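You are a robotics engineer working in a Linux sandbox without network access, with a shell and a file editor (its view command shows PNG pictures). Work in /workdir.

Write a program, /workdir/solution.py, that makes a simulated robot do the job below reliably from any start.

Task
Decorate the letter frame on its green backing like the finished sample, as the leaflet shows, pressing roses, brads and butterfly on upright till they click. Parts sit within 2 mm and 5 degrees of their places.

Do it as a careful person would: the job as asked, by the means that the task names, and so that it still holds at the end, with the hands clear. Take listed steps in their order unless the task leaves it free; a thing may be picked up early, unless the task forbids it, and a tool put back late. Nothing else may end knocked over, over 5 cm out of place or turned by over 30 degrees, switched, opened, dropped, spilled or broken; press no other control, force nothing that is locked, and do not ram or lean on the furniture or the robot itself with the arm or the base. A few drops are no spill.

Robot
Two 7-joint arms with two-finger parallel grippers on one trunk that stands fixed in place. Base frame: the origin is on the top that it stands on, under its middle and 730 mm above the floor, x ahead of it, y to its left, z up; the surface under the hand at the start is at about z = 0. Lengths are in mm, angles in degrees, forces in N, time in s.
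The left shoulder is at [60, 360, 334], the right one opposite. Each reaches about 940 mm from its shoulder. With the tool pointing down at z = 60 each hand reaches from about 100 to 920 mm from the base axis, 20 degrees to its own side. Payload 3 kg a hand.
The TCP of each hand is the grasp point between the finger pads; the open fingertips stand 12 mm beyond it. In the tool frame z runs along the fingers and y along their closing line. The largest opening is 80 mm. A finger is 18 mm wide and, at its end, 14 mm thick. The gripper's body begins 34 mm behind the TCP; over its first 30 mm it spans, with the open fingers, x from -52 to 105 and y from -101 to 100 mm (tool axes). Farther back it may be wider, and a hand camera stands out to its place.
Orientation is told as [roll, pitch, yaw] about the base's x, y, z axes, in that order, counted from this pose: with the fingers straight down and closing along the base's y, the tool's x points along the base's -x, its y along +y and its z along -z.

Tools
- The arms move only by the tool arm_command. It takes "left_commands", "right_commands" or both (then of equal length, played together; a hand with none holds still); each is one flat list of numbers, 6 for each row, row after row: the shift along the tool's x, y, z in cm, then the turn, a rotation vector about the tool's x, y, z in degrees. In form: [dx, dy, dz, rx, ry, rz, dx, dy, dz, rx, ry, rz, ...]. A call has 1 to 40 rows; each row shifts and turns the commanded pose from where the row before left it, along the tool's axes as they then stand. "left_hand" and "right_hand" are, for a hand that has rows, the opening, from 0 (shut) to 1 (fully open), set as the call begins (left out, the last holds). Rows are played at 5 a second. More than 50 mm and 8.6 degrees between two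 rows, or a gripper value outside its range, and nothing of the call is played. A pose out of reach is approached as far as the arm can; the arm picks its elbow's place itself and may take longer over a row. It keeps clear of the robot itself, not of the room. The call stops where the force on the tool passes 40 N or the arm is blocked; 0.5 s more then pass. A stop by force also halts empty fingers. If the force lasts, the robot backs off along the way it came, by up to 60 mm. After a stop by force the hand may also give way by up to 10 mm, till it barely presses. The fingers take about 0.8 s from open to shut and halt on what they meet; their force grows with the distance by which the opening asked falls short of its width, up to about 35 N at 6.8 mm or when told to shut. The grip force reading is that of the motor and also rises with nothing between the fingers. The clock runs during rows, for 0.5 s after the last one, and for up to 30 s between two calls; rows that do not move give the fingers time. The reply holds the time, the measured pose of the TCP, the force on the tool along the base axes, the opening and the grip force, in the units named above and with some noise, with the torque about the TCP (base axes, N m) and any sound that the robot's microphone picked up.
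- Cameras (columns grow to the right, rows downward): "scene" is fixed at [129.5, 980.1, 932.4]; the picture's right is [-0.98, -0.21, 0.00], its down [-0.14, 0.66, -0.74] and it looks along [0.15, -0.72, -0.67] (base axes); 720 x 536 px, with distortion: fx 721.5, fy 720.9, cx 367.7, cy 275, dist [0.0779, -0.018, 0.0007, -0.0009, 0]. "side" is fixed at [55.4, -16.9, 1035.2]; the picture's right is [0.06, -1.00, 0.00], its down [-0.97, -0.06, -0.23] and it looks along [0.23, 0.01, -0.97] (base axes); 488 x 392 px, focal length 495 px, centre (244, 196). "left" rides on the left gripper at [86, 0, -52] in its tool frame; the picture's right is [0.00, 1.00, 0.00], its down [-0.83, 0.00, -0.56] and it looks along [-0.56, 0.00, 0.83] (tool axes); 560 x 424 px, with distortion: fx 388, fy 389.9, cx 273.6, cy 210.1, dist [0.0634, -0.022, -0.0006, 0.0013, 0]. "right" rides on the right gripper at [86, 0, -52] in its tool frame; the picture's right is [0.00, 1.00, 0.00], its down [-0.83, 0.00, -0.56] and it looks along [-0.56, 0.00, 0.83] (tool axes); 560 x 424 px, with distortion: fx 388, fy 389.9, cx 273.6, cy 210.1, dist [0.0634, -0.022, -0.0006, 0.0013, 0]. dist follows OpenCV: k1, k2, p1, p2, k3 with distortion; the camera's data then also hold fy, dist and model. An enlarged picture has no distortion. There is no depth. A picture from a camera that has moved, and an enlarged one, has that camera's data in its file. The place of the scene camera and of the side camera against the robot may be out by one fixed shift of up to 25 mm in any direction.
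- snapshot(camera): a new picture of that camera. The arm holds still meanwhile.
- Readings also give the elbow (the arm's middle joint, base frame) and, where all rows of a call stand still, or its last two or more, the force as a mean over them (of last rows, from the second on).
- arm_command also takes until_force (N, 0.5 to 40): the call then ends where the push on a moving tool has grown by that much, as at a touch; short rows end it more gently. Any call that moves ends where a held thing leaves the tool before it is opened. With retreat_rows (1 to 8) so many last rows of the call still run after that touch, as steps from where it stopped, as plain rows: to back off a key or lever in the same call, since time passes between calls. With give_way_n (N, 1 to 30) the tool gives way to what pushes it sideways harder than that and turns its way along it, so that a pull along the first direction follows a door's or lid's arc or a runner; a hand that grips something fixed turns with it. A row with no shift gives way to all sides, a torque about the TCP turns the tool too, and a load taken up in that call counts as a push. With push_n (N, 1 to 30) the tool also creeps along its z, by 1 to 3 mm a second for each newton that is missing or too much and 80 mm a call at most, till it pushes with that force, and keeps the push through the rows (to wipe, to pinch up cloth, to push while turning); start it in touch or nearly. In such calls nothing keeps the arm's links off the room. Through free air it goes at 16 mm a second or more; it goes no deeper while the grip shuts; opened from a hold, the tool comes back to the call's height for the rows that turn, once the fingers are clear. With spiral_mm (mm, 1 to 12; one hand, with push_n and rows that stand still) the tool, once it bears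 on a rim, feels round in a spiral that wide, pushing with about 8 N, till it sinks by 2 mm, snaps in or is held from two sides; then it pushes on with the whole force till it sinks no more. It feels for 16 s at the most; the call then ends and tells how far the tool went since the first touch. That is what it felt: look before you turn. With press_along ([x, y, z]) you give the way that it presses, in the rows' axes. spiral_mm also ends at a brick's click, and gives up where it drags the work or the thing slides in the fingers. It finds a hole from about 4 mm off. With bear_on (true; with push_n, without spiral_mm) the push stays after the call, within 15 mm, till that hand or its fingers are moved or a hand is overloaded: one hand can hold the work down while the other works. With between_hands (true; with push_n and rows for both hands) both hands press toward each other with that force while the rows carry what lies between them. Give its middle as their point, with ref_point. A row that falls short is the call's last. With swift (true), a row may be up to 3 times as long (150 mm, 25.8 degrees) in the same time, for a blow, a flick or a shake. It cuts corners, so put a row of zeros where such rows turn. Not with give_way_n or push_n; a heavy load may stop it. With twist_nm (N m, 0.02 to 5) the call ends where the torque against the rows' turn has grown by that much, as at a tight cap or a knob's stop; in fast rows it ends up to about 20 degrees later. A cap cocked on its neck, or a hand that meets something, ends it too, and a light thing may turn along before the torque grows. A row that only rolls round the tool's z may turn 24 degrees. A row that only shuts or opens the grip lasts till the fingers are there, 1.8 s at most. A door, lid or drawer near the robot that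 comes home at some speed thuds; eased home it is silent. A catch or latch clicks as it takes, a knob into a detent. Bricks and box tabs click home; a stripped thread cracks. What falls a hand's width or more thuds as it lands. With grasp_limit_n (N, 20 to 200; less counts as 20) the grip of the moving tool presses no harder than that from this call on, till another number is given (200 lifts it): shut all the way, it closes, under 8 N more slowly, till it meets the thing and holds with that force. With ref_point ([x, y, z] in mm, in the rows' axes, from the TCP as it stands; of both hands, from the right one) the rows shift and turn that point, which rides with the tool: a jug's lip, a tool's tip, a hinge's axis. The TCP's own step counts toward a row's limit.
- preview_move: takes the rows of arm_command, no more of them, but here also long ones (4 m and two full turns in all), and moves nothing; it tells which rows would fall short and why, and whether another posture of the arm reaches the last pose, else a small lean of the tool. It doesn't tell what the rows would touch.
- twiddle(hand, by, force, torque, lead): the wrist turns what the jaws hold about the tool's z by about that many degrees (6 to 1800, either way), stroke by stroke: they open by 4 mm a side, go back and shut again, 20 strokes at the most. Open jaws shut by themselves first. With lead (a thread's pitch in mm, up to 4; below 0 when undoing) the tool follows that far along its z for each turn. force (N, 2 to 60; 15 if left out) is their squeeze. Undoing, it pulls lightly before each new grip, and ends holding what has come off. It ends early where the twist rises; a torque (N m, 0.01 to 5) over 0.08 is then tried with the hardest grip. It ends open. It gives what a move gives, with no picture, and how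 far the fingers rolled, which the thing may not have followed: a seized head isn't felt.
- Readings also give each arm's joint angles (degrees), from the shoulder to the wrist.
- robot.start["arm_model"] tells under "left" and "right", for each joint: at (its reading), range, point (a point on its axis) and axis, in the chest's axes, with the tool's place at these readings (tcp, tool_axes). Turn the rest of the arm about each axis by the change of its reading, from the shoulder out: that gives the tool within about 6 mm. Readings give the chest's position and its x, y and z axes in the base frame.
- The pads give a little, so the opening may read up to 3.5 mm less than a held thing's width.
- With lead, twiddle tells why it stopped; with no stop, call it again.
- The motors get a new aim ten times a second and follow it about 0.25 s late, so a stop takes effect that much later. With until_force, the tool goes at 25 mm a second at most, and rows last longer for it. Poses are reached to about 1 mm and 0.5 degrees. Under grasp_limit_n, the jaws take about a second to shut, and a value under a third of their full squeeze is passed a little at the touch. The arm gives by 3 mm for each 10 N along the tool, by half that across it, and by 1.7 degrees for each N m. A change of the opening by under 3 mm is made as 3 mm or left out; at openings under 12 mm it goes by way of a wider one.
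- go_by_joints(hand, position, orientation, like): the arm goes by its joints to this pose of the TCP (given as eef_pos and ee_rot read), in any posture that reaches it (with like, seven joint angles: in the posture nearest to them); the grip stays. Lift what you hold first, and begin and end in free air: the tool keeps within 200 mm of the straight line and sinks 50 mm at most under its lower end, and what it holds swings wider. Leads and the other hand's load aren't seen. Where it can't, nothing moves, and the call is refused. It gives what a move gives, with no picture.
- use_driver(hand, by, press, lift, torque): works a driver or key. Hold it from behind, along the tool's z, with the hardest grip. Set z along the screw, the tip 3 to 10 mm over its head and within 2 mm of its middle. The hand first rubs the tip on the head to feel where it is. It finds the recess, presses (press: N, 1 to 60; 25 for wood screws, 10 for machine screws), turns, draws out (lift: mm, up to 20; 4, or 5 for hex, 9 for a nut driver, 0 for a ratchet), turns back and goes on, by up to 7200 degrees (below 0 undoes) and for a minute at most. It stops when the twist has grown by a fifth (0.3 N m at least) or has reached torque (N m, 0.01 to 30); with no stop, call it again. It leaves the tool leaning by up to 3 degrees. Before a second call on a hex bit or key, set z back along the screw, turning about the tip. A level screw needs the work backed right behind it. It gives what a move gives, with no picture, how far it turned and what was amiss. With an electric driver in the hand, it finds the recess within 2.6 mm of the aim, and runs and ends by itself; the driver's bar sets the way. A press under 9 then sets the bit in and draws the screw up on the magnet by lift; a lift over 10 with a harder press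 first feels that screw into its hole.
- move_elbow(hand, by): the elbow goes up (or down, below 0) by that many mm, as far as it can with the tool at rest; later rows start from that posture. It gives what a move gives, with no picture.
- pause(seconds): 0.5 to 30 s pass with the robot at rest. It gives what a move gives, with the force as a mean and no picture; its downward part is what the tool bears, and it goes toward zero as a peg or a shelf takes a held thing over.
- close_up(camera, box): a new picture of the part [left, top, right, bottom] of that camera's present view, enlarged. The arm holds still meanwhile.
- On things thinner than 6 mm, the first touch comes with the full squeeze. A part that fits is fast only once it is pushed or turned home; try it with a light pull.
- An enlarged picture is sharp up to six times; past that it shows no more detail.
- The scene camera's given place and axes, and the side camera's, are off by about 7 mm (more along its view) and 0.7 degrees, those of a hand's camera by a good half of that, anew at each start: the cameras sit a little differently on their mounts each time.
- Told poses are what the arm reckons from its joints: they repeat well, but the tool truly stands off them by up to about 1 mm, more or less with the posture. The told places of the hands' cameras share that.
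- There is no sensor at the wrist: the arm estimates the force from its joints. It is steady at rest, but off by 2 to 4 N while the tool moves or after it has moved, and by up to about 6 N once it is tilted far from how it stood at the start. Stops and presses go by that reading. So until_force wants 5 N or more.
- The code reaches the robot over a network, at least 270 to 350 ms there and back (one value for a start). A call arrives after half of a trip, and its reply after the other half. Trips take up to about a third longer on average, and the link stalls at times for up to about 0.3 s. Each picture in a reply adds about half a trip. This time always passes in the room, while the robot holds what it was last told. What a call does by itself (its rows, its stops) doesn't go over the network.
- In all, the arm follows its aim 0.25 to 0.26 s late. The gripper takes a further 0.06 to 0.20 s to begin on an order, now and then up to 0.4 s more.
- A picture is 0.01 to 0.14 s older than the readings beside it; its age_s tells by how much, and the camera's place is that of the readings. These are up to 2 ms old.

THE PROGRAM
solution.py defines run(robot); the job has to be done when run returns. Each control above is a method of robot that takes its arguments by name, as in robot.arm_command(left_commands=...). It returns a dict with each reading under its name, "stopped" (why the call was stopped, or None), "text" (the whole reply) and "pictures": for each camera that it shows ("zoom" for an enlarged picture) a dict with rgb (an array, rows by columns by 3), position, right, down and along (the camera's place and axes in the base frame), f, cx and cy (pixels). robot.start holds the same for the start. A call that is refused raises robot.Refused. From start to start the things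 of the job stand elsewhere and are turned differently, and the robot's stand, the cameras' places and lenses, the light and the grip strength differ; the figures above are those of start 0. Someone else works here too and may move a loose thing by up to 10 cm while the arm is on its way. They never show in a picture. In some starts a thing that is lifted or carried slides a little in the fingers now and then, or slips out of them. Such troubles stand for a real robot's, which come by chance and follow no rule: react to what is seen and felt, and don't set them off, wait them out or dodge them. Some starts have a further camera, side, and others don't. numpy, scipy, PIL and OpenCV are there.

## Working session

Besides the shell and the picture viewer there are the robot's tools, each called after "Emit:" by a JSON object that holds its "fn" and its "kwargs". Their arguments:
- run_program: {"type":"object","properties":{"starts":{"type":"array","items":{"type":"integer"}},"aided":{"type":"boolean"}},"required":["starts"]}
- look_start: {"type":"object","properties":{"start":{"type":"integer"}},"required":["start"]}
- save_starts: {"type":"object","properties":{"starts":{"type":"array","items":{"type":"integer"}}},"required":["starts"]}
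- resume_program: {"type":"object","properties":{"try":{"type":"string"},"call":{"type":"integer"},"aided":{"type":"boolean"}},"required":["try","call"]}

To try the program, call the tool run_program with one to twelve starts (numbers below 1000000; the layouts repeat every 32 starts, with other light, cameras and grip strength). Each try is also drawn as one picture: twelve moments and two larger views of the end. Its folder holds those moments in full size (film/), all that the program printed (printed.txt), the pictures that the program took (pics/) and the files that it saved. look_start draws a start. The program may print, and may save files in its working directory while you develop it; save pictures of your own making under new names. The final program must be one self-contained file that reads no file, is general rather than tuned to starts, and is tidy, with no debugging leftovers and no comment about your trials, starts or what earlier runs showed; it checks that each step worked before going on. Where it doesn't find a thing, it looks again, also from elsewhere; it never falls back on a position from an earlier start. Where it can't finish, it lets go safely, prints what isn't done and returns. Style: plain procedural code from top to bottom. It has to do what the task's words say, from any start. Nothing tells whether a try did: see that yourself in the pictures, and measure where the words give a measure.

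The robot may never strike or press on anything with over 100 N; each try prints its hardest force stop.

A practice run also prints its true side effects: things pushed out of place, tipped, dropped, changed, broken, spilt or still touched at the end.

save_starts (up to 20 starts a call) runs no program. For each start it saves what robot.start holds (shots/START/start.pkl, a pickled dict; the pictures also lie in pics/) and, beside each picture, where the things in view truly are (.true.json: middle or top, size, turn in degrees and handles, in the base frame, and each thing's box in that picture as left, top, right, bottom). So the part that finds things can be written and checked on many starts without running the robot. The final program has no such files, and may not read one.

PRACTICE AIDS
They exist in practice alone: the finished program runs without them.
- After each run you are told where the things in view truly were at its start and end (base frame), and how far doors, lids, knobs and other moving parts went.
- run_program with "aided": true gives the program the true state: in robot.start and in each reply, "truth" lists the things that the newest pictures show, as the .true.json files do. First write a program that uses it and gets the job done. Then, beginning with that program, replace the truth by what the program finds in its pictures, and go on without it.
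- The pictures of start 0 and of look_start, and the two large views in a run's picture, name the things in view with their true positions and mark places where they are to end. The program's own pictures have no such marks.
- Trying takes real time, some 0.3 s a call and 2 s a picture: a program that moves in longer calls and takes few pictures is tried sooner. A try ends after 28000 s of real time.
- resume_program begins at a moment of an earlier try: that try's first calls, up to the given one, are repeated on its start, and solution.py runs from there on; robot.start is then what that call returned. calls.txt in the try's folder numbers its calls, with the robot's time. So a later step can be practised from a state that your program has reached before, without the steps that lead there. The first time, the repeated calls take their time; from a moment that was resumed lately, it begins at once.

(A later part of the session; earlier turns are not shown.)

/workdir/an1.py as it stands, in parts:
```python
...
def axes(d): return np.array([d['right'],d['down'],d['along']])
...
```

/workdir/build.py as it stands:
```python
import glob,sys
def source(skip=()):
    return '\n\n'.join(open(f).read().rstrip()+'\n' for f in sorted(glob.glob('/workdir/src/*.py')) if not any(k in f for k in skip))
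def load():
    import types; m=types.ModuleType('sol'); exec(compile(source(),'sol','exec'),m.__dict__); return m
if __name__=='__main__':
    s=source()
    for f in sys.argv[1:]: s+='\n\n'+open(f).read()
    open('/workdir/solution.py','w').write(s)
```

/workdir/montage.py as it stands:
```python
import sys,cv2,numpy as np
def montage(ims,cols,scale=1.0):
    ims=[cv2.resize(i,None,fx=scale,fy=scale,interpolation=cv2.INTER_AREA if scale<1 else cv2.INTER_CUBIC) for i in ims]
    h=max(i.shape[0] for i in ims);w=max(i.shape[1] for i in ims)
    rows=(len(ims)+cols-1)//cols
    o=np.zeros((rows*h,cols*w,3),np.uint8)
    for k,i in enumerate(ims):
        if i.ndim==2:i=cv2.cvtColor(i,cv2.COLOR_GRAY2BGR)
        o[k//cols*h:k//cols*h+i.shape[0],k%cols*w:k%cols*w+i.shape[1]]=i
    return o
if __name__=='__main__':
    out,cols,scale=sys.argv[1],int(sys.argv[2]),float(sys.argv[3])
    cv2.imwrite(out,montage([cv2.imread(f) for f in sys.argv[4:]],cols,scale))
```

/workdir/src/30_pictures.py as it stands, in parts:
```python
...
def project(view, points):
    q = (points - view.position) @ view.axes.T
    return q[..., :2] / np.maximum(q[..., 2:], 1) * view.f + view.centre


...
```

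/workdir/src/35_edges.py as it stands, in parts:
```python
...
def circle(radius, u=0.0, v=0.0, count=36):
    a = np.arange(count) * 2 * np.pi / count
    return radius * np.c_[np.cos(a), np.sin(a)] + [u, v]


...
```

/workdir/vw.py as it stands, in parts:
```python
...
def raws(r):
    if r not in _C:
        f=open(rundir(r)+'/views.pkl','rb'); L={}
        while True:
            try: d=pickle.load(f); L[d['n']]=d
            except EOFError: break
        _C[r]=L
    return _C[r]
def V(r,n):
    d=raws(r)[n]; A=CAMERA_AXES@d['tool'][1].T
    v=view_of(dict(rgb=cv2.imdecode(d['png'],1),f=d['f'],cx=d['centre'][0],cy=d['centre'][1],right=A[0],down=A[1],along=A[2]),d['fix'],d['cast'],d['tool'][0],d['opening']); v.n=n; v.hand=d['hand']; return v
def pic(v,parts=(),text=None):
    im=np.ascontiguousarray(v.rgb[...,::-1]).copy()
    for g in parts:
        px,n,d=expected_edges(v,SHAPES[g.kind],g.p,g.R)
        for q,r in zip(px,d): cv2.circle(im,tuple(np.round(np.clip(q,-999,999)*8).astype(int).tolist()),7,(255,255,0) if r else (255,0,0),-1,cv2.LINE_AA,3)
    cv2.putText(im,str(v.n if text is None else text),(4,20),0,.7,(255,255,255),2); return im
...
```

```bash
cd /workdir; cat > /tmp/a.py <<'E'
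import sys; sys.path.insert(0,'/workdir')
from vw import *
ims=[]
for r,yb in (('019_start96',-5),):
    for n in sorted(raws(r)):
        v=V(r,n); im=pic(v,text=f'{n} {v.position.round()}')
        im=np.uint8(255*(im/255.)**.7)
        for y in range(-600,801,100):
            for P3,c in (((510,y+yb,850),(0,255,0)),((750,y+yb,850),(255,0,0))):
                if (np.array(P3)-v.position)@v.axes[2]>50: cv2.circle(im,np.int32(project(v,np.array(P3,float))).tolist(),4 if y==0 else 2,c,-1)
        ims.append(im)
cv2.imwrite('v/a.png',montage(ims,3,.85))
E
python3 /tmp/a.py
```

```text
(no output)
```

View /workdir/v/a.png

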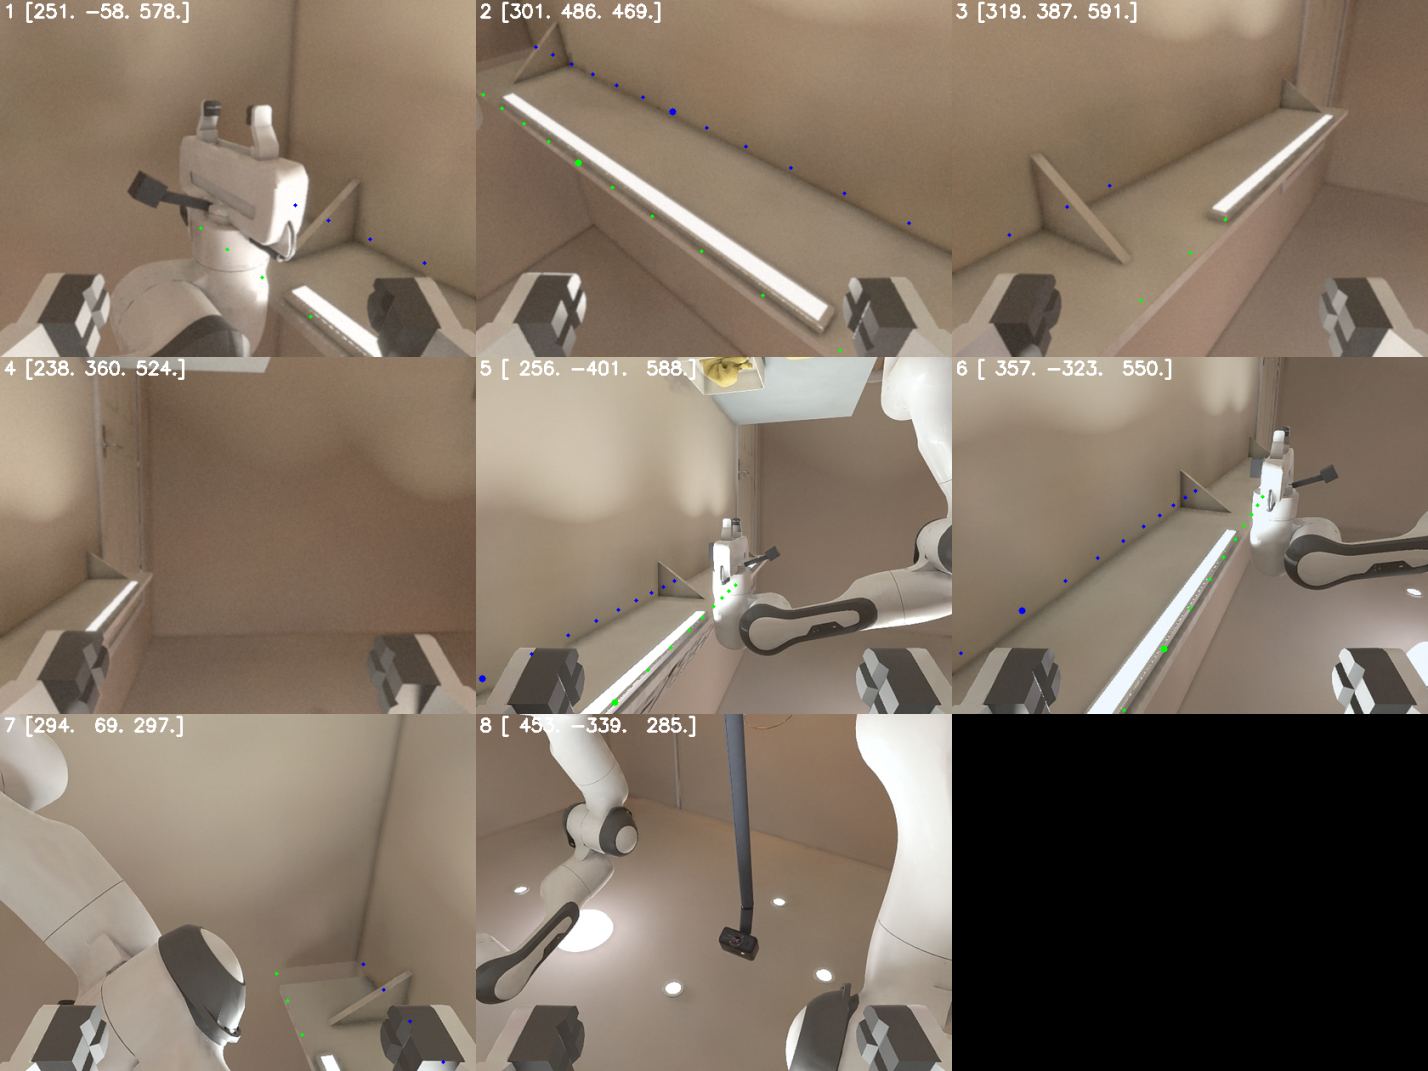

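```bash
cd /workdir
cat > lg.sh <<'E'
#!/bin/bash
# lg.sh run 'from-pattern' nlines [skip]
awk -v pat="$2" '$0~pat{f=1} f' /workdir/runs/*$1/log.txt | grep -v '^ident.*None' | sed 's/hardest press[^:]*: [0-9]* N//;s/stops so far: [0-9]*\(, the hardest at [0-9]* N\)\?//;s/; the commanded pose is now the measured one//;s/\.0\([],]\)/\1/g;s/(the readings are from after the stop)//;s/  */ /g' | tail -n +$((${4:-0}+1)) | head -$3 | cut -c1-${W:-230}
E
chmod +x lg.sh; ./lg.sh 017_start101 'SEAT steel brad .28' 48
```

```text
SEAT steel brad [28,-75,8] t 890.7 real 1845 cpu 63 call 514 OK [0.21,0.3,1.33] yaw -1.2 tilt 1.7 [0.3,1.6,1.2] s0.78 
plan teal rose left [240.5,-319.5,23.3] yaw 154 lean -2 w 23.6 cost 5.6 direct
 [515] t894.6 go_ r [427.3,-360,611.7] [0.2,-0.1,-0.2] F[0.7,-0.7,-1.6] o23.2/0.1 [0,-28,-0,105,0,103,0] head pan, tilt: [-1.4, 64] 
 [516] t897.1 go_ l [531.1,6.7,411.4] [1.5,9.9,-101.7] F[-2.2,-0.1,-2.3] o35.8/0.1 [22,7,19,98,-12,79,-58] head pan, tilt: [-1.4, 64] 
REFUSED go_by_joints it found no way there; nothing moved {'hand': 'left', 'position': [228.95418117089196, -313.68748919450775, 153.2358985998307], 'orientation': [0.07897156814460482, -1.8417736006813896, 154.26314456982465], 'l
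 [518] t899.1 go_ l [497,-87.4,343.6] [0.1,9.4,-128.6] F[-2.4,2.8,0.8] o35.8/0.1 [27,15,24,98,-16,70,-73] head pan, tilt: [-1.4, 64] 
REFUSED go_by_joints it found no way there; nothing moved {'hand': 'left', 'position': [228.95418117089196, -313.68748919450775, 153.2358985998307], 'orientation': [0.07897156814460482, -1.8417736006813896, 154.26314456982465], 'l
Setback: the arm refused a move: it found no way there; nothing moved
 [520] t901.1 arm l [496.7,-87.2,343.9] [0.2,9.4,-128.5] F[-2.1,3.4,0.4] o43.7/0.1 {'left_hand': 0.55} head pan, tilt: [-1.4, 64] 
plan teal rose left [240.5,-319.5,23.3] yaw -26 lean 2 w 23.6 cost 5.5 direct
 [521] t904.0 go_ l [401,-227.4,254.8] [3.2,1.9,-77.6] F[-1.4,0.9,-0.5] o43.7/0.1 [42,29,23,91,-16,63,-8] head pan, tilt: [-1.4, 64] 
REFUSED go_by_joints it found no way there; nothing moved {'hand': 'left', 'position': [255.96415696044357, -326.7079176213773, 152.2717142665195], 'orientation': [-0.0789715681446096, 1.8417736006813896, -25.736855430175368], 'li
 [523] t906.5 go_ l [352.6,-280.2,185.8] [-0.5,-0.5,-39.3] F[-3.2,-0.8,0.7] o43.7/0.1 [49,37,20,89,-14,56,34] head pan, tilt: [-1.4, 64] 
REFUSED go_by_joints it found no way there; nothing moved {'hand': 'left', 'position': [255.96415696044357, -326.7079176213773, 152.2717142665195], 'orientation': [-0.0789715681446096, 1.8417736006813896, -25.736855430175368], 'li
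Setback: the arm refused a move: it found no way there; nothing moved
 [525] t908.6 arm l [352.5,-281.2,185.8] [-0.5,-0.5,-39.5] F[-2.9,-1,0.2] o51.7/0.0 {'left_hand': 0.65} head pan, tilt: [-1.4, 64] 
plan teal rose left [240.5,-319.5,23.3] yaw -146 lean -1 w 23.6 cost 6.7 direct
 [526] t911.0 go_ l [291.6,-308.5,166.1] [-0.8,0.3,-92.9] F[-2.6,0.2,-0.8] o51.7/0.1 [50,42,26,86,-20,57,-11] head pan, tilt: [-1.4, 64] 
REFUSED go_by_joints it found no way there; nothing moved {'hand': 'left', 'position': [231.0204643195021, -330.1835056998098, 152.97691223799015], 'orientation': [-1.5557056170428687, -0.9891333789822206, -145.72215632470787], 'l
 [528] t912.7 go_ l [337.8,-295.8,156.3] [-4.7,-3.1,-99.9] F[-0.4,1,-0.2] o51.7/0.0 [43,44,29,86,-17,55,-25] head pan, tilt: [-1.4, 64] 
REFUSED go_by_joints it found no way there; nothing moved {'hand': 'left', 'position': [231.0204643195021, -330.1835056998098, 152.97691223799015], 'orientation': [-1.5557056170428687, -0.9891333789822206, -145.72215632470787], 'l
Setback: the arm refused a move: it found no way there; nothing moved
 [530] t915.0 arm l [337.8,-295.7,156] [-4.7,-3,-99.8] F[-0.8,1.1,0] o59.7/0.1 {'left_hand': 0.75} head pan, tilt: [-1.4, 64] 
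plan teal rose left [240.5,-319.5,23.3] yaw -161 lean -1 w 23.6 cost 7.1 direct
REFUSED go_by_joints it found no way there; nothing moved {'hand': 'left', 'position': [228.73167112902027, -326.5643712360161, 153.08633125653841], 'orientation': [-1.2467424161322267, -1.3580459516494374, -160.72080939781821], '
 [532] t917.3 go_ l [348.1,-284.2,159] [-3.6,-2,-118.6] F[-1.9,-0.4,-0.8] o59.7/0.1 [46,42,25,86,-15,57,-45] head pan, tilt: [-1.4, 64] 
REFUSED go_by_joints it found no way there; nothing moved {'hand': 'left', 'position': [228.73167112902027, -326.5643712360161, 153.08633125653841], 'orientation': [-1.2467424161322267, -1.3580459516494374, -160.72080939781821], '
Setback: the arm refused a move: it found no way there; nothing moved
 [534] t919.4 arm l [348.2,-284.2,158.8] [-3.6,-2,-118.4] F[-1.9,-0.4,-0.8] o67.7/0.1 {'left_hand': 0.85} head pan, tilt: [-1.4, 64] 
plan teal rose right [240.5,-319.5,23.3] yaw 169 lean -2 w 23.6 cost 8.1 direct
 [535] t922.6 go_ l [427,359.9,610.6] [-0.2,-0.3,0.1] F[-0.6,-0.3,-1.2] o67.7/0.1 [1,-28,-0,106,-0,103,0] head pan, tilt: [-1.4, 64] 
 [536] t925.0 go_ r [564,-443.1,556] [-56.8,-3.7,26.8] F[-1.2,-2.2,-4.2] o23.2/0.0 [-12,-24,13,125,-52,58,-3] head pan, tilt: [-1.4, 64] 
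 [537] t927.3 go_ r [564,-318.9,350.1] [-53.9,33.7,91.2] F[-0.4,-1.4,-1.7] o23.2/0.1 [-23,-21,25,146,-104,14,-6] head pan, tilt: [-1.4, 64] 
 [538] t929.6 go_ r [227.2,-317.7,154] [-0.5,-1.5,169.1] F[-0.2,-3,-0.8] o23.2/0.1 [-38,-18,40,166,-156,-32,-10] head pan, tilt: [-1.4, 64] 
 [539] t930.8 arm r [227.4,-317.6,154.1] [-0.5,-1.6,169.1] F[-0.3,-3.2,-0.8] o23.2/0.1 head pan, tilt: [-1.4, 64] 
ident 171 1 [240,-319,6] teal rose [240.2,-319.3,6.2] yaw 94.3 tilt 0.8 m95 s0.93 o0.03
plan teal rose right [240.5,-319.2,23.5] yaw -176 lean -1 w 23.6 cost 3.4 direct
 [541] t933.2 arm r [234.2,-317.6,112.2] [-0.2,-1.3,176.7] F[-0.1,-0.2,-1] o32.2/0.1 {'right_hand': 0.41} right hand out of reach, approached as far as the arm can: row 2 (row 2: the arm would meet the robot's body; short by 15.0 
Setback: the arm did not get to its place
 [542] t935.0 arm r [233.9,-317.8,111.3] [-0.2,-1.3,176.7] F[-0.5,-0.1,-1.1] o40.1/0.0 {'right_hand': 0.5} head pan, tilt: [-1.4, 64] 
 [543] t936.5 arm r [219,-317.4,144.5] [-0.2,-1.3,176.7] F[0.1,-0.5,-1.7] o40.1/0.1 head pan, tilt: [-1.4, 64] 
plan teal rose right [240.5,-319.2,23.5] yaw -176 lean -1 w 23.6 cost 7.4 direct
 [544] t937.9 go_ r [226.2,-319.1,154.1] [0.2,-0.8,-175.6] F[-1.2,-0.5,-2.1] o40.1/0.0 [-34,-18,38,166,-158,-31,-20] head pan, tilt: [-1.4, 64] 
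 [545] t939.0 arm r [226,-319.2,154.1] [0.1,-0.7,-175.7] F[-1,-0.9,-1.9] o40.1/0.0 head pan, tilt: [-1.4, 64] 
ident 172 1 [240,-319,6] teal rose [240.2,-319.2,6.3] yaw 94.3 tilt 0.9 m97 s0.93 o0.03
plan teal rose right [240.6,-319.1,23.6] yaw -176 lean -1 w 23.6 cost 3.4 direct
 [547] t941.4 arm r [234.1,-318.5,111.8] [0.1,-0.7,-175.8] F[0.1,-1.9,-1.5] o32.2/0.2 {'right_hand': 0.41} right hand out of reach, approached as far as the arm can: row 2 (row 2: the arm would meet the robot's body; short by 15.0
Setback: the arm did not get to its place
```

```bash
cd /workdir; ./lg.sh 017_start96 'SEAT teal rose .-55' 44; echo; ./lg.sh 017_start74 'SEAT pink rose' 50
```

```text
SEAT teal rose [-55,-78,8] t 976.1 real 2110 cpu 89 call 574 OK [-0.14,0.39,0.6] yaw -0.2 tilt 0.8 [0.3,0.8,0.2] s0.77 
plan pink rose left [274.3,-324.7,23.5] yaw -30 lean 0 w 32 cost 1.1 direct
 [575] t979.2 go_ l [309.4,-159,160.8] [2.6,-3,3.1] F[-0.5,0.9,2.3] o28.6/0.0 [57,19,8,120,-9,43,75] 
 [576] t981.3 go_ l [287.3,-332.3,153.4] [0.5,0.1,-30.2] F[0.7,2.1,0.7] o28.6/0.0 [57,46,20,80,-17,58,51] 
 [577] t982.4 arm l [287.5,-332.1,153.6] [0.4,0,-30.1] F[0.7,1.9,0.8] o28.6/0.2 
ident 199 1 [274,-325,6] pink rose [275.2,-324.6,6.4] yaw -90.1 tilt 0.4 m117 s0.86 o0.01
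plan pink rose left [275,-324.5,23.8] yaw -30 lean 0 w 32 cost -2.9 direct
 [579] t985.1 arm l [274.8,-324.8,68.8] [0.2,-0.2,-30.2] F[0.6,1.7,2.2] o40.6/0.1 {'left_hand': 0.51} 
measure [199, 200] pink rose [275.4,-324.9,5.6] yaw -90.1 tilt 0.8 s0.79 moved [0.42,-0.39,-1.2] [-0.4,-0.6,-0]
settle pink rose [275.2,-324.8,5.8] yaw -90.2 tilt 0.0
plan pink rose left [275.2,-324.8,22.8] yaw -30 lean 0 w 32 cost -2.9 direct
 [581] t988.9 arm l [275.1,-325.1,22.2] [0.2,-0.2,-30.2] F[0.6,0.8,2.1] o40.6/0.1 {'until_force': 8, 'left_hand': 0.51} 
 [582] t991.5 arm l [275.4,-325.3,23.4] [-0.2,0,-30.2] F[1.2,1.4,4.1] o30.5/23.9 {'grasp_limit_n': 25, 'left_hand': 0.0} 
hold 201 pink rose shift [0.49,0.05,0.19] turn [-0.1,-0,1] s0.59 at [0.9,0.1,17.7] axis [0.001,-0.006,-1]
 [584] t994.5 arm l [288.7,-332.1,144.9] [-0.2,0.1,-30.2] F[-1,1.5,2.8] o30.5/24.3 
 [585] t996.9 go_ l [404.5,-72.1,178] [-0.4,-0.2,-29] F[-1.3,0.9,2.1] o30.5/24.0 [31,14,21,126,-7,40,27] 
 [586] t997.9 arm l [404.5,-72.3,177.6] [-0.4,-0.2,-29] F[-1.2,1.1,2] o30.5/24.3 
base [202] frame [350.28,-5.96,14] -90.04 moved [-0.62,-0.33,0.88] s0.84
 [588] t1000.1 arm l [390.6,-66.3,93.3] [-0.4,-0.2,-29] F[0.4,2.5,1.1] o30.5/24.5 
base [202, 203] frame [350.34,-5.79,13.87] -90.09 moved [0.06,0.17,-0.12] s0.82
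hold 204 pink rose shift [0.04,-0.01,0.06] turn [-0.1,0.2,-0.3] s0.60 at [1,0.1,17.7] axis [-0.002,-0.008,-1]
goal [391,-66.3,47.9]
 [591] t1004.7 arm l [391.4,-66.4,48.7] [-0.4,-0.2,-29.5] F[-0.4,4.6,6.9] o31.4/26.4 {'until_force': 8.0} 
 [592] t1008.5 arm l [391.8,-66.2,47.7] [-0.2,-0.4,-29.5] F[-4.3,12.2,26.7] o31.4/26.9 {'push_n': 28.0} heard: snap 
 [593] t1011.0 arm l [391.3,-66.1,47.8] [-0.2,-0.5,-29.5] F[0.1,1.9,1.5] o36.4/0.0 {'left_hand': 0.46} 
 [594] t1013.1 arm l [391.6,-66,88.2] [-0.2,-0.5,-29.4] F[0.4,1.6,1.4] o36.4/0.0 
 [596] t1015.0 arm l [404,-73.4,145.6] [-0.3,-0.5,-29.4] F[-0.6,2.9,2.3] o36.4/0.0 
measure [205, 206] pink rose [390.8,-65.9,29.7] yaw -90.0 tilt 0.9 s0.74 moved [-0.27,-0.19,-0.08] [-0.4,-0.2,0.2]
SEAT pink rose [60,40,16] t 1015.0 real 2201 cpu 91 call 597 OK [0.07,0.6,-0.33] yaw 0.1 tilt 0.9 [0.5,0.5,0.1] s0.74 
plan cream rose left [342,-357.7,23.1] yaw -6 lean -1 w 36.4 cost 1.4 direct
 [598] t1018.7 go_ l [356.5,-358.6,153.4] [-0.2,-0.5,-5.9] F[0.4,1.2,1.8] o36.4/0.1 [57,56,19,60,-18,66,69] 
 [599] t1019.8 arm l [356.4,-358.6,153.4] [-0.2,-0.5,-5.9] F[0.3,1,1.9] o36.4/0.0 
ident 207 1 [342,-358,6] cream rose [343,-357.6,6] yaw 39.2 tilt 0.7 m111 s0.74 o0.03
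plan cream rose left [342.8,-357.8,23] yaw -6 lean 0 w 36.4 cost -2.6 direct
 [601] t1022.3 arm l [342.5,-358.3,67.1] [0.6,-0.4,-5.9] F[-0.3,1.5,1.2] o45.4/0.1 {'left_hand': 0.57} 
measure [207, 208] cream rose [343.7,-357.7,4.4] yaw 39.1 tilt 1.3 s0.67 moved [0.68,-0.13,-1.62] [-0.2,-0.8,-0.1]
plan cream rose left [343.3,-357.8,21.4] yaw -6 lean -1 w 36.4 cost -2.6 direct
 [603] t1026.2 arm l [343,-357.9,21] [0.4,-1.1,-5.9] F[0.2,1.1,1.6] o45.4/0.1 {'until_force': 8, 'left_hand': 0.57} 
 [604] t1029.5 arm l [343.2,-357.9,21.3] [0.3,-1.1,-5.9] F[0.1,1.2,1.7] o16.2/18.9 {'grasp_limit_n': 25, 'left_hand': 0.0} 
Setback: the fingers did not close on the cream rose as they should
 [605] t1031.1 arm l [343.2,-357.9,21.2] [0.3,-1.1,-5.9] F[0.3,1.3,1.5] o24.1/0.0 {'left_hand': 0.3} 
 [606] t1033.5 arm l [356.6,-359.9,144.8] [0.3,-1.1,-5.9] F[0.6,1.9,1.3] o24.1/0.1 
plan cream rose left [343.3,-357.8,21.4] yaw -36 lean -1 w 36.4 cost 1.5 direct
 [607] t1035.5 go_ l [353.2,-368.2,151.9] [0.9,-0.9,-35.9] F[-1,2.5,0] o24.1/0.0 [59,59,18,56,-18,68,39] 

SEAT pink rose [60,40,16] t 1056.5 real 2409 cpu 83 call 623 OK [5.08,-5.33,-6.11] yaw 14.0 tilt 25.0 [3.5,15,14] s0.15 seems to sit turned
plan cream rose left [160.4,-196.7,23.9] yaw 0 lean 25 w 36.4 cost 22.5 STAGE
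 [624] t1059.5 go_ l [326.7,-115.6,140.2] [-6.7,-2.9,-109.2] F[2.4,0,-1.1] o36.6/0.0 [31,20,28,126,-4,40,-48] 
 [625] t1061.9 go_ l [268.2,-158.8,139.5] [-13.3,8.5,-55.2] F[2.3,-0.9,-0.6] o36.6/0.1 [35,24,31,121,4,45,7] 
 [626] t1064.2 go_ l [202.2,-196.2,144.1] [0.1,24.7,0.5] F[3,-0.5,0.1] o36.6/0.1 [38,28,33,116,11,50,63] 
 [627] t1065.2 arm l [202.3,-196.1,144.1] [0,24.7,0.4] F[3.1,-0.4,0] o36.6/0.0 
ident 217 1 [161,-197,0] cream rose [168.2,-197.3,4.5] yaw -28.2 tilt 38.4 m104 s0.76 o0.02
plan cream rose left [160.1,-197.2,24] yaw -1 lean 25 w 36.4 cost 18.6 STAGE
 [629] t1067.8 arm l [170,-197.5,67.5] [0.1,24.9,-0.5] F[1.2,-0.9,-0.3] o45.5/0.1 {'left_hand': 0.57} 
measure [217, 218] cream rose [168.1,-197.7,3.3] yaw -28.0 tilt 37.7 s0.69 moved [-0.03,-0.44,-1.2] [-0.3,0.7,-0.2]
plan cream rose left [160.3,-197.5,22.9] yaw -1 lean 25 w 36.4 cost 18.5 STAGE
 [631] t1071.5 arm l [160.2,-197.5,22.1] [0.1,24.9,-1] F[3.4,-0.3,-1.3] o45.5/0.0 {'until_force': 8, 'left_hand': 0.57} 
 [632] t1074.8 arm l [160.3,-197.4,22] [0.1,24.9,-1] F[3.4,-0.2,-1.3] o18.9/20.4 {'grasp_limit_n': 25, 'left_hand': 0.0} 
hold 219 cream rose shift [-1.86,-0.97,-1.18] turn [8.1,-19.8,-1.3] s0.49 at [-18,-1.3,8.5] axis [0.991,0.024,-0.13]
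 [634] t1077.7 arm l [195.6,-198.4,138.3] [0.1,24.9,-1] F[2,-0.5,0.2] o18.9/19.6 
 [635] t1078.7 arm l [195.6,-198.4,138.1] [0.1,24.9,-1] F[2.2,-0.5,0] o18.9/20.1 
hold 220 cream rose shift [-0.19,0.53,-0.49] turn [6.1,0.8,-9.8] s0.52 at [-18.1,1,8.3] axis [0.98,-0.13,-0.15]
 [637] t1081.4 go_ l [327.7,-198.5,134.6] [0.1,52.2,0.2] F[0.7,-0.5,1.5] o18.9/20.2 [27,52,34,84,16,81,50] 
 [638] t1082.5 arm l [327.8,-198.7,134.7] [0.1,52.1,0.3] F[1,-0.3,1.7] o18.9/20.3 
 [639] t1084.1 arm l [262.2,-198.5,74.6] [0.1,52,0.3] F[1.8,-0.5,1.2] o18.9/20.3 
 [640] t1087.3 arm l [261.9,-199.2,29.6] [0.1,52,0.3] F[1.9,-1.1,1] o18.9/20.0 {'until_force': 8.0} 
 [641] t1089.0 arm l [261.9,-199.2,29.5] [0.1,52,0.3] F[1.9,-1.3,1] o25.2/1.9 {'left_hand': 0.31} 
 [642] t1090.8 arm l [284,-199.5,74.1] [0.1,52,0.3] F[1.9,-1.7,-0.5] o25.2/1.5 
 [643] t1092.5 arm l [327.8,-198.6,133.5] [0.1,52,0.3] F[1.3,-1.1,1] o25.2/1.4 
plan cream rose left [256.8,-200.8,30.2] yaw 15 lean 0 w 36.4 cost 24.7 STAGE
 [644] t1094.5 go_ l [271.3,-196.8,160.3] [-0.1,0.1,15.2] F[3.2,-0.1,-1] o25.2/1.1 [48,23,22,117,-12,42,93] 
 [645] t1095.6 arm l [271.3,-196.9,160] [0,0.1,15.2] F[3.3,-0.2,-1] o25.2/2.0 
Setback: the cream rose is not where it was seen
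 [647] t1099.5 arm l [271.3,-196.9,160] [0,0.1,15.2] F[3.5,-0.1,-0.9] o33.3/0.0 {'left_hand': 0.42} heard: thud 
 [648] t1101.8 go_ l [515.5,64.6,402.1] [5.2,-3.7,9.5] F[1.1,0.3,-1.9] o33.3/0.1 [24,-3,10,111,-6,73,46] 
 [649] t1104.7 go_ l [428.2,360.1,610.8] [0.1,0.1,0.1] F[2,1.1,-0.3] o33.3/0.0 [0,-28,-0,105,-0,103,0] 
 [650] t1106.6 go_ r [297.5,-169.2,338.5] [0,34.1,41.9] F[-0.8,2.5,1.8] o50.3/0.0 [16,-22,21,137,3,97,-9] 
 [651] t1107.7 arm r [298.4,-169.5,338.1] [0,34.1,41.9] F[-0.4,1.2,1.3] o50.3/0.1 
ident 223 11 [337,-152,6] cream rose [334.2,-147.7,28.9] yaw -85.2 tilt 172.2 m44 s0.52 o0.05
plan cream rose left [327,-145,21.3] yaw -21 lean -22 w 36.4 cost 59.3 STAGE
 [654] t1112.7 go_ r [428.3,-360.2,611.4] [-0.2,0,-0.1] F[-0.9,0.1,0.5] o50.3/0.0 [-2,-28,1,105,0,103,-0] 
 [655] t1115.5 go_ l [553,123.6,402.9] [13.5,-16.2,-1.7] F[3.2,-0.2,-0.6] o33.3/0.1 [28,-7,3,118,-22,62,41] 
 [656] t1117.5 go_ l [316.3,-140.2,155.1] [0.3,-22,-21] F[1.2,0.5,-1] o33.3/0.0 [59,14,3,132,-44,22,81] 
 [657] t1118.5 arm l [317.2,-140.6,154.9] [0,-22.1,-20.8] F[1.4,0.9,-1.3] o33.3/0.0 
ident 224 1 [333,-147,6] cream rose [333.9,-146.9,28.3] yaw -89.1 tilt 176.0 m33 s0.51 o0.08
ident 224 11 [333,-147,6] cream rose [333.9,-146.9,28.3] yaw -89.1 tilt 176.0 m33 s0.51 o0.08
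plan cream rose left [329,-144.7,21.6] yaw -25 lean -11 w 36.4 cost 58.4 STAGE
 [659] t1122.7 arm l [324.9,-142.4,67] [-0.1,-11,-24.6] F[1.4,1.3,-0.7] o45.1/0.0 {'left_hand': 0.57} 
measure [224, 225] cream rose [336.8,-148.4,25.2] yaw -87.5 tilt 175.6 s0.54 moved [2.85,-1.48,-3.01] [0.9,0,1.6]
plan cream rose left [332.1,-145.3,20.3] yaw -34 lean -11 w 36.4 cost 59.3 STAGE
 [661] t1126.6 arm l [331.7,-144.6,20.2] [-0.1,-11.1,-33.6] F[1.9,0,-2.4] o45.1/0.0 {'until_force': 8, 'left_hand': 0.57} 
 [662] t1129.9 arm l [331.7,-144.7,20.5] [-0.1,-11.1,-33.6] F[1.9,-0.2,-2.4] o18.1/21.5 {'grasp_limit_n': 25, 'left_hand': 0.0} 
hold 226 cream rose shift [-0.13,0.71,4.49] turn [-0.7,-19,-9.8] s0.38 at [-3.4,0.8,0.5] axis [-0.062,-0.005,0.998]
 [664] t1133.1 arm l [336,-146.7,148.2] [-0.1,-11.1,-33.6] F[2.2,-0.9,-1.8] o18.1/20.8 
 [665] t1134.2 arm l [336,-146.8,148] [-0.1,-11.1,-33.6] F[2.1,-0.9,-1.7] o18.1/20.9 
```

```bash
cd /workdir; ./lg.sh 017_start101 'SEAT brass' 32 | cut -c1-200; ./lg.sh 017_start96 'SEAT brass' 32 | grep -E 'hold|measure|SEAT|snap|until|ident'| cut -c1-200
```

```text
SEAT brass brad [-20,-75,8] t 716.5 real 1449 cpu 58 call 416 OK [0.7,-0.44,-0.37] yaw 1.2 tilt 0.9 [0.8,0.5,1.2] s0.85 
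plan steel brad left [343.9,129,20.4] yaw -104 lean 1 w 17.8 cost 2.0 direct
 [417] t719.2 go_ l [340.7,113.8,149.5] [-0.2,0.5,-103.7] F[-1.4,1.1,-0.3] o23.2/0.0 [31,-9,12,161,3,28,-64] head pan, tilt: [-1.4, 64] 
 [418] t720.3 arm l [340.5,113.5,149.4] [-0.2,0.6,-103.7] F[-1.5,1.1,-0.4] o23.2/0.1 head pan, tilt: [-1.4, 64] 
ident 143 1 [344,129,6] steel brad [343.4,130.7,6.1] yaw -86.4 tilt 1.9 m42 s0.78 o0.03
plan steel brad left [343.5,130.2,20.6] yaw -101 lean 2 w 17.8 cost -1.9 direct
 [420] t722.9 arm l [343.1,129.1,65.1] [-0.7,1.8,-101.5] F[-1.4,1.8,-0.5] o27.2/0.0 {'left_hand': 0.34} head pan, tilt: [-1.4, 64] 
measure [143, 144] steel brad [342.6,128.7,4.6] yaw -88.2 tilt 6.2 s0.68 moved [-0.79,-1.98,-1.56] [-7.2,2.6,-1.8]
settle steel brad [343.3,130.3,5.8] yaw -88.8 tilt 0.0
plan steel brad left [343.3,130.3,20.3] yaw -104 lean 0 w 17.8 cost -1.9 direct
 [422] t726.9 arm l [343.3,130,19.7] [0,0.1,-103.7] F[-3.3,0.7,0.2] o27.2/0.0 {'until_force': 8, 'left_hand': 0.34} head pan, tilt: [-1.4, 64] 
 [423] t729.5 arm l [343.2,130,19.8] [0,0.1,-103.7] F[-3.3,0.8,0.3] o16.9/25.6 {'grasp_limit_n': 25, 'left_hand': 0.0} head pan, tilt: [-1.4, 64] 
hold 145 steel brad shift [0.04,0.02,-0.03] turn [0.1,-0.2,-1.2] s0.81 at [0.3,0,14.5] axis [0.006,0.002,-1]
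 [425] t732.6 arm l [339.4,115.2,144.2] [0,0,-103.7] F[-0.5,1.5,-0.4] o16.9/25.0 head pan, tilt: [-1.4, 64] 
 [426] t734.7 go_ l [270.5,-25.2,165.1] [0.1,0.7,-105.9] F[-1.1,1.6,0.2] o16.9/25.2 [38,-1,24,149,0,33,-44] head pan, tilt: [-1.4, 64] 
 [427] t735.8 arm l [270.4,-25.2,165.1] [0.1,0.7,-105.9] F[-1.1,1.6,0.2] o16.9/25.2 head pan, tilt: [-1.4, 64] 
base [146] frame [350.05,-5.39,14] -89.71 moved [-0.37,-0.06,-0.04] s0.95
 [429] t738.1 arm l [274.5,-10.5,80.8] [0.1,0.7,-106] F[-2.8,1.3,-1.3] o16.9/25.6 head pan, tilt: [-1.4, 64] 
base [146, 147] frame [349.96,-5.24,14.09] -89.7 moved [-0.09,0.15,0.09] s0.93
hold 148 steel brad shift [0.03,0,-0.03] turn [0.1,-0.2,0.1] s0.84 at [0.3,-0,14.5] axis [0.009,0.005,-1]
goal [274.7,-10.2,35.8]
 [432] t743.2 arm l [274.8,-10.8,37.2] [0.5,0.9,-105.9] F[-1.8,0.7,-0.8] o16.9/25.9 {'until_force': 8.0} head pan, tilt: [-1.4, 64] stopped in row 13 (left hand): the force on the tool changed by as m
 [433] t747.1 arm l [274.8,-11.4,34.1] [0.2,0.3,-105.8] F[-7.2,6.8,26.9] o16.7/24.5 {'push_n': 28.0} head pan, tilt: [-1.4, 64] heard: snap 
 [434] t749.7 arm l [274.9,-11.4,34.2] [0,0,-105.8] F[-1.4,-0.3,-0.3] o22.7/0.2 {'left_hand': 0.29} head pan, tilt: [-1.4, 64] heard: pop 
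 [435] t751.6 arm l [275.3,-10.5,71.1] [0,0,-105.3] F[-0.4,0.5,0.3] o22.7/0.0 head pan, tilt: [-1.4, 64] 
 [437] t753.8 arm l [271.3,-25.3,144.3] [0,0,-105.3] F[-1.2,-0.3,-0.3] o22.7/0.0 head pan, tilt: [-1.4, 64] 
measure [149, 150] steel brad [276,-9.5,24.2] yaw -96.1 tilt 0.0 s0.85 moved [1.05,1.56,4.06] [-0.1,0.2,-6.3]
SEAT steel brad [4,-75,8] t 753.8 real 1605 cpu 59 call 438 OK [-0.22,1.06,2.35] yaw -6.4 tilt 0.0 [1.1,2.4,6.4] s0.85 seems to sit turned
plan steel brad left [168.4,-27.7,18.8] yaw 173 lean 0 w 17.8 cost 30.2 STAGE
 [439] t757.5 go_ l [153.5,-25.9,148.3] [0.1,0,172.5] F[-2.4,0.1,0.1] o22.7/0.0 [44,-6,34,157,7,28,-116] head pan, tilt: [-1.4, 64] 
 [440] t758.6 arm l [153.5,-25.8,148.1] [0.1,-0.1,172.6] F[-2.4,0.4,0] o22.7/0.1 head pan, tilt: [-1.4, 64] 
ident 151 1 [165,-27,0] steel brad [164.2,-27.7,0.1] yaw 113.4 tilt 3.4 m28 s0.64 o0.14
SEAT brass brad [-20,-75,8] t 698.3 real 1435 cpu 80 call 415 OK [0.38,-0.48,1.17] yaw -0.3 tilt 0.4 [0.5,1.3,0.3] s0.88 
ident 151 1 [257,118,6] steel brad [258,118.4,6.2] yaw 174.1 tilt 0.7 m47 s0.83 o0.08
measure [151, 152] steel brad [258,118.3,6.4] yaw 173.9 tilt 0.2 s0.82 moved [-0,-0.03,0.2] [0.4,0.7,-0.2]
 [422] t710.9 arm r [255.6,120.6,20.1] [-0.1,0,128] F[1.3,1.4,2] o27.2/0.1 {'until_force': 8, 'right_hand': 0.34} 
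hold 153 steel brad shift [0.41,0.02,0.14] turn [0.1,-0.3,-3.7] s0.83 at [4.1,0,14.4] axis [0.005,0,-1]
hold 156 steel brad shift [0.1,0.01,0] turn [-0,-0.1,2.8] s0.89 at [4.2,0,14.4] axis [0.006,0,-1]
 [433] t729.7 arm r [270.8,-12.7,37.6] [0.4,0.6,-136.1] F[1.6,-0.2,3.9] o17.4/22.5 {'until_force': 8.0} stopped in row 13 (right hand): the force on the tool changed by as much as was asked; the comma
 [434] t733.5 arm r [271.7,-11.2,33.9] [0.1,0.6,-136.2] F[-1.7,-3.6,27.9] o17.4/22.2 {'push_n': 28.0} heard: snap 
measure [157, 158] steel brad [275.4,-8,20.9] yaw -98.2 tilt 12.3 s0.48 moved [0.36,-0.55,0.96] [10.1,-6.6,-8.7]
SEAT steel brad [4,-75,8] t 739.7 real 1591 cpu 81 call 439 OK [-0.67,1.47,-1.17] yaw -8.2 tilt 12.3 [0.8,3.3,8.2] s0.48 seems to sit turned
```

```bash
cd /workdir; for s in 74 96 101; do echo == $s; W=400 ./lg.sh 017_start$s 'SEAT letter' 2000 | sed 's/head pan, tilt: [^]]*]//' | grep -E -B1 -A1 "push_n|heard" | grep -v '^--' | grep -E 'arm|go_' | sed "s/stopped in row.*changed by.*/TOUCH/;s/'until_force': 8.0//;s/{'[a-z]*_hand': \([0-9.]*\)}/h\1/;s/{}//;s/ t[0-9.]* arm//" | cut -c1-190 | paste - - - | awk -F'\t' '{print $1; print "     " $2; print "     " $3}' | head -${N:-36}; done
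```

```text
== 74
 [283] r [430.9,-5.8,43.3] [0,-0.2,89.5] F[1.7,0.9,2.9] o25.9/22.8  
      [284] r [432,-5.1,40.4] [-0.1,-0.5,89.6] F[-7.7,-5,30.2] o25.9/23.0 {'push_n': 28.0} heard: snap 
      [285] r [432.1,-5.2,40.5] [-0.2,-0.5,89.7] F[0.1,1,2.7] o31.8/0.0 h0.4 
 [398] r [428.9,-74.5,36.5] [0.5,-0.2,12.6] F[-0.1,-0.9,3.2] o12.6/21.8  TOUCH
      [399] r [430.1,-73.9,34.4] [0.2,-0.3,12.7] F[-6.5,-3.8,25.9] o12.9/21.5 {'push_n': 28.0} heard: snap 
      [400] r [429.9,-74.2,35.4] [0.2,-0.2,12.7] F[1,-0.1,1.2] o18.5/0.1 h0.23 heard: pop 
 [401] r [429.8,-74.3,72.7] [0.2,-0.3,12.7] F[-1.5,-0.2,1.3] o18.5/0.1 
      [422] l [439,-52,37.5] [-0.3,0.6,-136.7] F[1.5,-1.8,2] o12.6/21.7  TOUCH
      [423] l [439.4,-52.4,34] [-0.1,0.4,-136.6] F[-4.9,7.2,28.1] o12.9/22.9 {'push_n': 28.0} heard: snap 
 [424] l [439.6,-52.6,34.2] [0,0.4,-136.6] F[0.4,0.8,2.5] o18.9/0.0 h0.23 
      [446] r [275.9,15.9,36.9] [-0.4,0.4,135] F[0.2,1.8,2.6] o17.4/21.2  TOUCH
      [447] r [275.9,16.1,34.5] [-0.2,0.2,135] F[-4.2,-2,26.6] o17.4/21.0 {'push_n': 28.0} 
 [448] r [275.9,15.9,34.6] [-0.1,0.2,135] F[-1.1,1,2.6] o23.3/0.7 h0.29 
      [454] r [276.3,17.6,46.8] [0.1,-0.1,135] F[0.2,0,0.6] o0.7/0.0  TOUCH
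      [455] r [276.3,17.4,45.4] [0.1,0.1,135] F[-5.9,-8.9,32.4] o0.7/0.3 {'push_n': 30} heard: snap 
 [456] r [275.5,16.8,84] [0.1,0.1,135] F[-0.4,-1.1,1.2] o0.7/0.0 
      [481] r [276.5,-6.8,37.3] [-0.1,-0.3,74.8] F[-0.2,-1.2,3.7] o17.0/21.4  
      [482] r [276.6,-6,34.3] [-0.1,-0.3,74.8] F[-5.2,-5.6,29] o17.0/21.6 {'push_n': 28.0} 
 [483] r [276.6,-6.1,34.6] [-0.1,-0.3,74.7] F[1.7,0.1,2.2] o22.9/0.1 h0.29 
      [489] r [276.3,-7.4,46.7] [-0.1,-0.1,74.7] F[0,0.2,2.7] o0.0/0.0  TOUCH
      [490] r [276.2,-6.9,45.3] [-0.1,-0.1,74.7] F[-5.1,-6,30.1] o0.0/0.0 {'push_n': 30} heard: snap 
 [491] r [276.4,-6.8,83.9] [-0.1,-0.1,74.7] F[-0.6,0.2,1.3] o0.0/0.0 
      [513] r [275.9,-31.3,37.5] [-0.2,-0.1,88.9] F[-1.2,0.7,2.2] o17.0/21.4  TOUCH
      [514] r [275.8,-31.4,34.6] [-0.2,-0.1,88.9] F[0.1,-0.5,5.6] o17.4/21.4 {'push_n': 28.0} stopped in row 3 (right hand): the force on the tool passed its limit at 68 N STOP
 [515] r [275.8,-31.3,34.7] [-0.2,-0.1,88.9] F[0.4,0.3,2.2] o23.3/0.0 h0.29 
      [521] r [275.9,-32,46.8] [-0.2,0.1,88.9] F[0,-0.5,4.4] o0.0/0.2  TOUCH
      [522] r [275.9,-31.8,45.3] [-0.3,0,88.8] F[-4.6,-4.7,29.7] o0.0/0.1 {'push_n': 30} heard: snap 
 [523] r [275.4,-32.1,83.7] [-0.2,0.1,88.9] F[-1.5,0.7,-0.4] o0.0/0.0 
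      [546] l [372.5,58.1,39.5] [-0.7,0.2,-165] F[0.3,0,6.1] o22.6/25.2  
      [547] l [372.4,57.7,37] [-0.4,0.4,-165.1] F[-4.6,5.8,27.7] o22.6/25.3 {'push_n': 28.0} heard: snap 
 [548] l [372.4,57.8,37.1] [-0.4,0.5,-165.1] F[3.3,-0.3,-0.7] o28.9/0.1 h0.35 
      [569] l [346.3,-67.5,39.3] [-0.1,0.5,-150.2] F[2.8,-1.5,3.9] o22.9/24.6  
      [570] l [346.2,-67.9,36.5] [0.1,0.6,-150.3] F[-2.7,6.2,26.6] o22.9/24.2 {'push_n': 28.0} heard: snap 
 [571] l [346.2,-68.1,36.6] [0.3,0.6,-150.3] F[2.7,-0.3,0] o28.9/0.2 h0.36 
      [593] l [272.8,49.8,39.8] [0,0.6,-134.8] F[3,0.6,1.5] o22.6/25.6  TOUCH
      [594] l [273.2,49.8,36.8] [0.2,0.7,-134.8] F[-3.6,4.2,27.4] o22.6/25.7 {'push_n': 28.0} heard: snap 
== 96
 [293] r [429.9,-6.4,40.4] [0,-0.5,89.7] F[-0.9,0,3.8] o25.8/24.2  
      [294] r [430.5,-5.7,38.8] [-0.2,-0.7,89.8] F[-4.7,-4.3,27.4] o25.8/24.0 {'push_n': 28.0} heard: snap 
      [295] r [430.7,-5.8,38.9] [-0.2,-0.7,89.8] F[1.8,2.3,-0.8] o31.6/0.1 h0.4 
 [360] r [426.9,-76.2,36.6] [-0.3,0,27.3] F[1.2,0.8,3.8] o12.9/21.3  
      [361] r [427.7,-75.4,33.7] [-0.1,-0.2,27.4] F[-4.9,-2.4,26.8] o13.2/22.9 {'push_n': 28.0} heard: snap 
      [362] r [427.6,-75.4,33.8] [0,-0.1,27.4] F[1.8,0.6,2.3] o19.3/0.1 h0.24 
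 [386] r [438.1,-53,37.2] [-0.2,0.1,66.1] F[1.3,1.2,1.9] o12.9/21.7  TOUCH
      [387] r [439.1,-51.9,33.7] [0,-0.1,66.2] F[-6.6,-4.1,28.6] o13.2/22.1 {'push_n': 28.0} heard: snap 
      [388] r [439.2,-51.7,33.8] [0,-0.1,66.2] F[0.9,-0.6,0.4] o19.0/0.1 h0.24 
 [409] r [274.5,15,37.7] [0.1,0.2,-135] F[0.9,0.8,0.7] o17.4/21.8  TOUCH
      [410] r [275.2,15.8,33.5] [0,0.2,-135] F[-2.6,-4.2,26.9] o17.4/22.3 {'push_n': 28.0} heard: snap 
      [411] r [275.2,15.7,34.7] [0.1,0.2,-135] F[0.6,0.7,1.3] o23.2/0.0 h0.29 heard: pop 
 [412] r [274.9,15.1,70.6] [0.1,0.2,-135] F[1.9,-0.5,-0.2] o23.2/0.0 
      [433] r [270.8,-12.7,37.6] [0.4,0.6,-136.1] F[1.6,-0.2,3.9] o17.4/22.5  TOUCH
      [434] r [271.7,-11.2,33.9] [0.1,0.6,-136.2] F[-1.7,-3.6,27.9] o17.4/22.2 {'push_n': 28.0} heard: snap 
 [435] r [271.7,-11.2,34] [0,0.5,-136.2] F[2.9,0.7,-0.3] o23.2/0.0 h0.29 
      [475] r [274.3,-33.9,37.5] [-0.1,1,89.3] F[-0.8,-0.5,1.4] o17.1/22.1  TOUCH
      [476] r [274.6,-33.6,33.9] [0,0.6,89.3] F[-2.3,-3.8,28.9] o17.4/22.7 {'push_n': 28.0} heard: snap 
 [477] r [274.5,-33.6,33.9] [0.1,0.5,89.3] F[1.3,-1,1.7] o23.2/0.0 h0.29 
      [499] l [371.1,57.1,39.4] [-0.1,0.1,179] F[-0.3,2.4,3.3] o23.2/26.3  TOUCH
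      [500] l [371.4,56.8,38.1] [0.1,0.3,178.9] F[-5.9,6.7,29] o23.2/26.4 {'push_n': 28.0} heard: snap 
 [501] l [371.3,56.8,38.1] [0.1,0.3,178.9] F[-0.4,2.2,1.1] o29.1/0.1 h0.36 
      [543] l [346.2,-68.9,43] [-0.1,0.2,14.7] F[-0.1,3.1,0.9] o22.7/26.6  TOUCH
      [544] l [345.9,-68.6,39] [0.3,-0.1,14.7] F[0.4,3,2.7] o22.7/26.5 {'push_n': 28, 'spiral_mm': 3.5} the left tool went since the first touch: [-0.4, 0.3, -3.1] heard: snap stopped in row 9 (l
 [545] l [345.9,-68.6,39] [0.3,-0.1,14.7] F[0.5,2.6,1.3] o28.6/0.2 h0.35 
      [568] l [273.3,49.7,39.1] [0.1,0,45.1] F[0.5,0.8,2.8] o22.7/25.5  TOUCH
      [569] l [273.5,49.7,37.6] [-0.1,0,45.2] F[-1.2,8,27.9] o22.7/26.1 {'push_n': 28.0} heard: snap 
 [570] l [273.4,49.7,37.8] [0.1,0,45.1] F[0.8,0.5,1.7] o28.6/0.0 h0.35 
      [591] l [391.4,-66.4,48.7] [-0.4,-0.2,-29.5] F[-0.4,4.6,6.9] o31.4/26.4  
      [592] l [391.8,-66.2,47.7] [-0.2,-0.4,-29.5] F[-4.3,12.2,26.7] o31.4/26.9 {'push_n': 28.0} heard: snap 
 [593] l [391.3,-66.1,47.8] [-0.2,-0.5,-29.5] F[0.1,1.9,1.5] o36.4/0.0 h0.46 
      [734] l [348.2,-312.5,153.6] [0,-0.1,-24.3] F[-0.4,1.5,0.5] o28.6/0.2 h0.36 heard: thud 
      [735] t1254.7 go_ l [427.5,360.5,612.1] [0.1,-0.3,0] F[-0.7,1.6,1.9] o28.6/0.0 [0,-28,-0,105,-0,103,0] 
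== 101
 [244] r [431.1,-5.4,41] [0,-0.1,89] F[-3.4,-0.6,4.8] o26.0/21.3   
      [245] r [431,-4.9,39.5] [0,-0.2,89.2] F[-9.6,-6.7,27.5] o25.9/20.7 {'push_n': 28.0}  heard: snap 
      [246] r [430.9,-4.9,39.8] [0,-0.3,89.2] F[-0.9,-0.5,-0.1] o31.9/0.1 h0.4  
 [311] r [428.1,-75.1,39.5] [-0.9,1.3,20.6] F[0.2,-1.9,0.6] o12.7/20.6   TOUCH
      [312] r [428.9,-74.8,34.4] [-0.6,0.7,20.8] F[-3,-5,27.9] o12.8/21.1 {'push_n': 28.0}  heard: snap 
      [313] r [428.9,-74.9,34.6] [-0.5,0.7,20.8] F[1,-1.5,-0.4] o18.9/0.1 h0.24  
 [385] r [439.3,-51.8,38] [-0.3,-0.4,36.4] F[-1.9,-1.3,-0.2] o12.7/25.5   TOUCH
      [386] r [440.6,-51,34.1] [0,-0.4,36.4] F[-5.6,-5.7,26.9] o12.8/25.7 {'push_n': 28.0}  heard: snap 
      [387] r [440.7,-50.9,35.4] [0,-0.4,36.4] F[-0.9,-1.9,0.6] o18.7/0.0 h0.24  heard: pop 
 [388] r [440.8,-51.6,71.1] [0,-0.4,35.9] F[-0.2,-1.9,-0.1] o18.7/0.1  
      [410] l [275.4,14.6,37.7] [-0.1,0.6,-88.6] F[-0.6,0.4,0.8] o17.1/23.9   TOUCH
      [411] l [275.7,14.1,33.9] [0,0.3,-88.5] F[-5.5,6.2,26.6] o17.3/23.9 {'push_n': 28.0}  heard: snap 
 [412] l [275.6,14.6,34.1] [0,0.3,-88.5] F[-2.5,2.9,0] o23.2/0.1 h0.29  
      [432] l [274.8,-10.8,37.2] [0.5,0.9,-105.9] F[-1.8,0.7,-0.8] o16.9/25.9   TOUCH
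      [433] l [274.8,-11.4,34.1] [0.2,0.3,-105.8] F[-7.2,6.8,26.9] o16.7/24.5 {'push_n': 28.0}  heard: snap 
 [434] l [274.9,-11.4,34.2] [0,0,-105.8] F[-1.4,-0.3,-0.3] o22.7/0.2 h0.29  heard: pop 
      [435] l [275.3,-10.5,71.1] [0,0,-105.3] F[-0.4,0.5,0.3] o22.7/0.0  
      [508] r [276.3,-33.2,37.3] [-0.3,0.1,90.8] F[-0.4,-1,-0.4] o17.1/24.3   TOUCH
 [509] r [275.6,-32.5,34] [0,0.3,91] F[-5,-7.2,28.2] o17.2/25.3 {'push_n': 28.0}  heard: snap 
      [510] r [275.5,-32.4,34.1] [0,0.3,91] F[-0.4,-0.9,-0.6] o23.2/0.1 h0.29  
     
```

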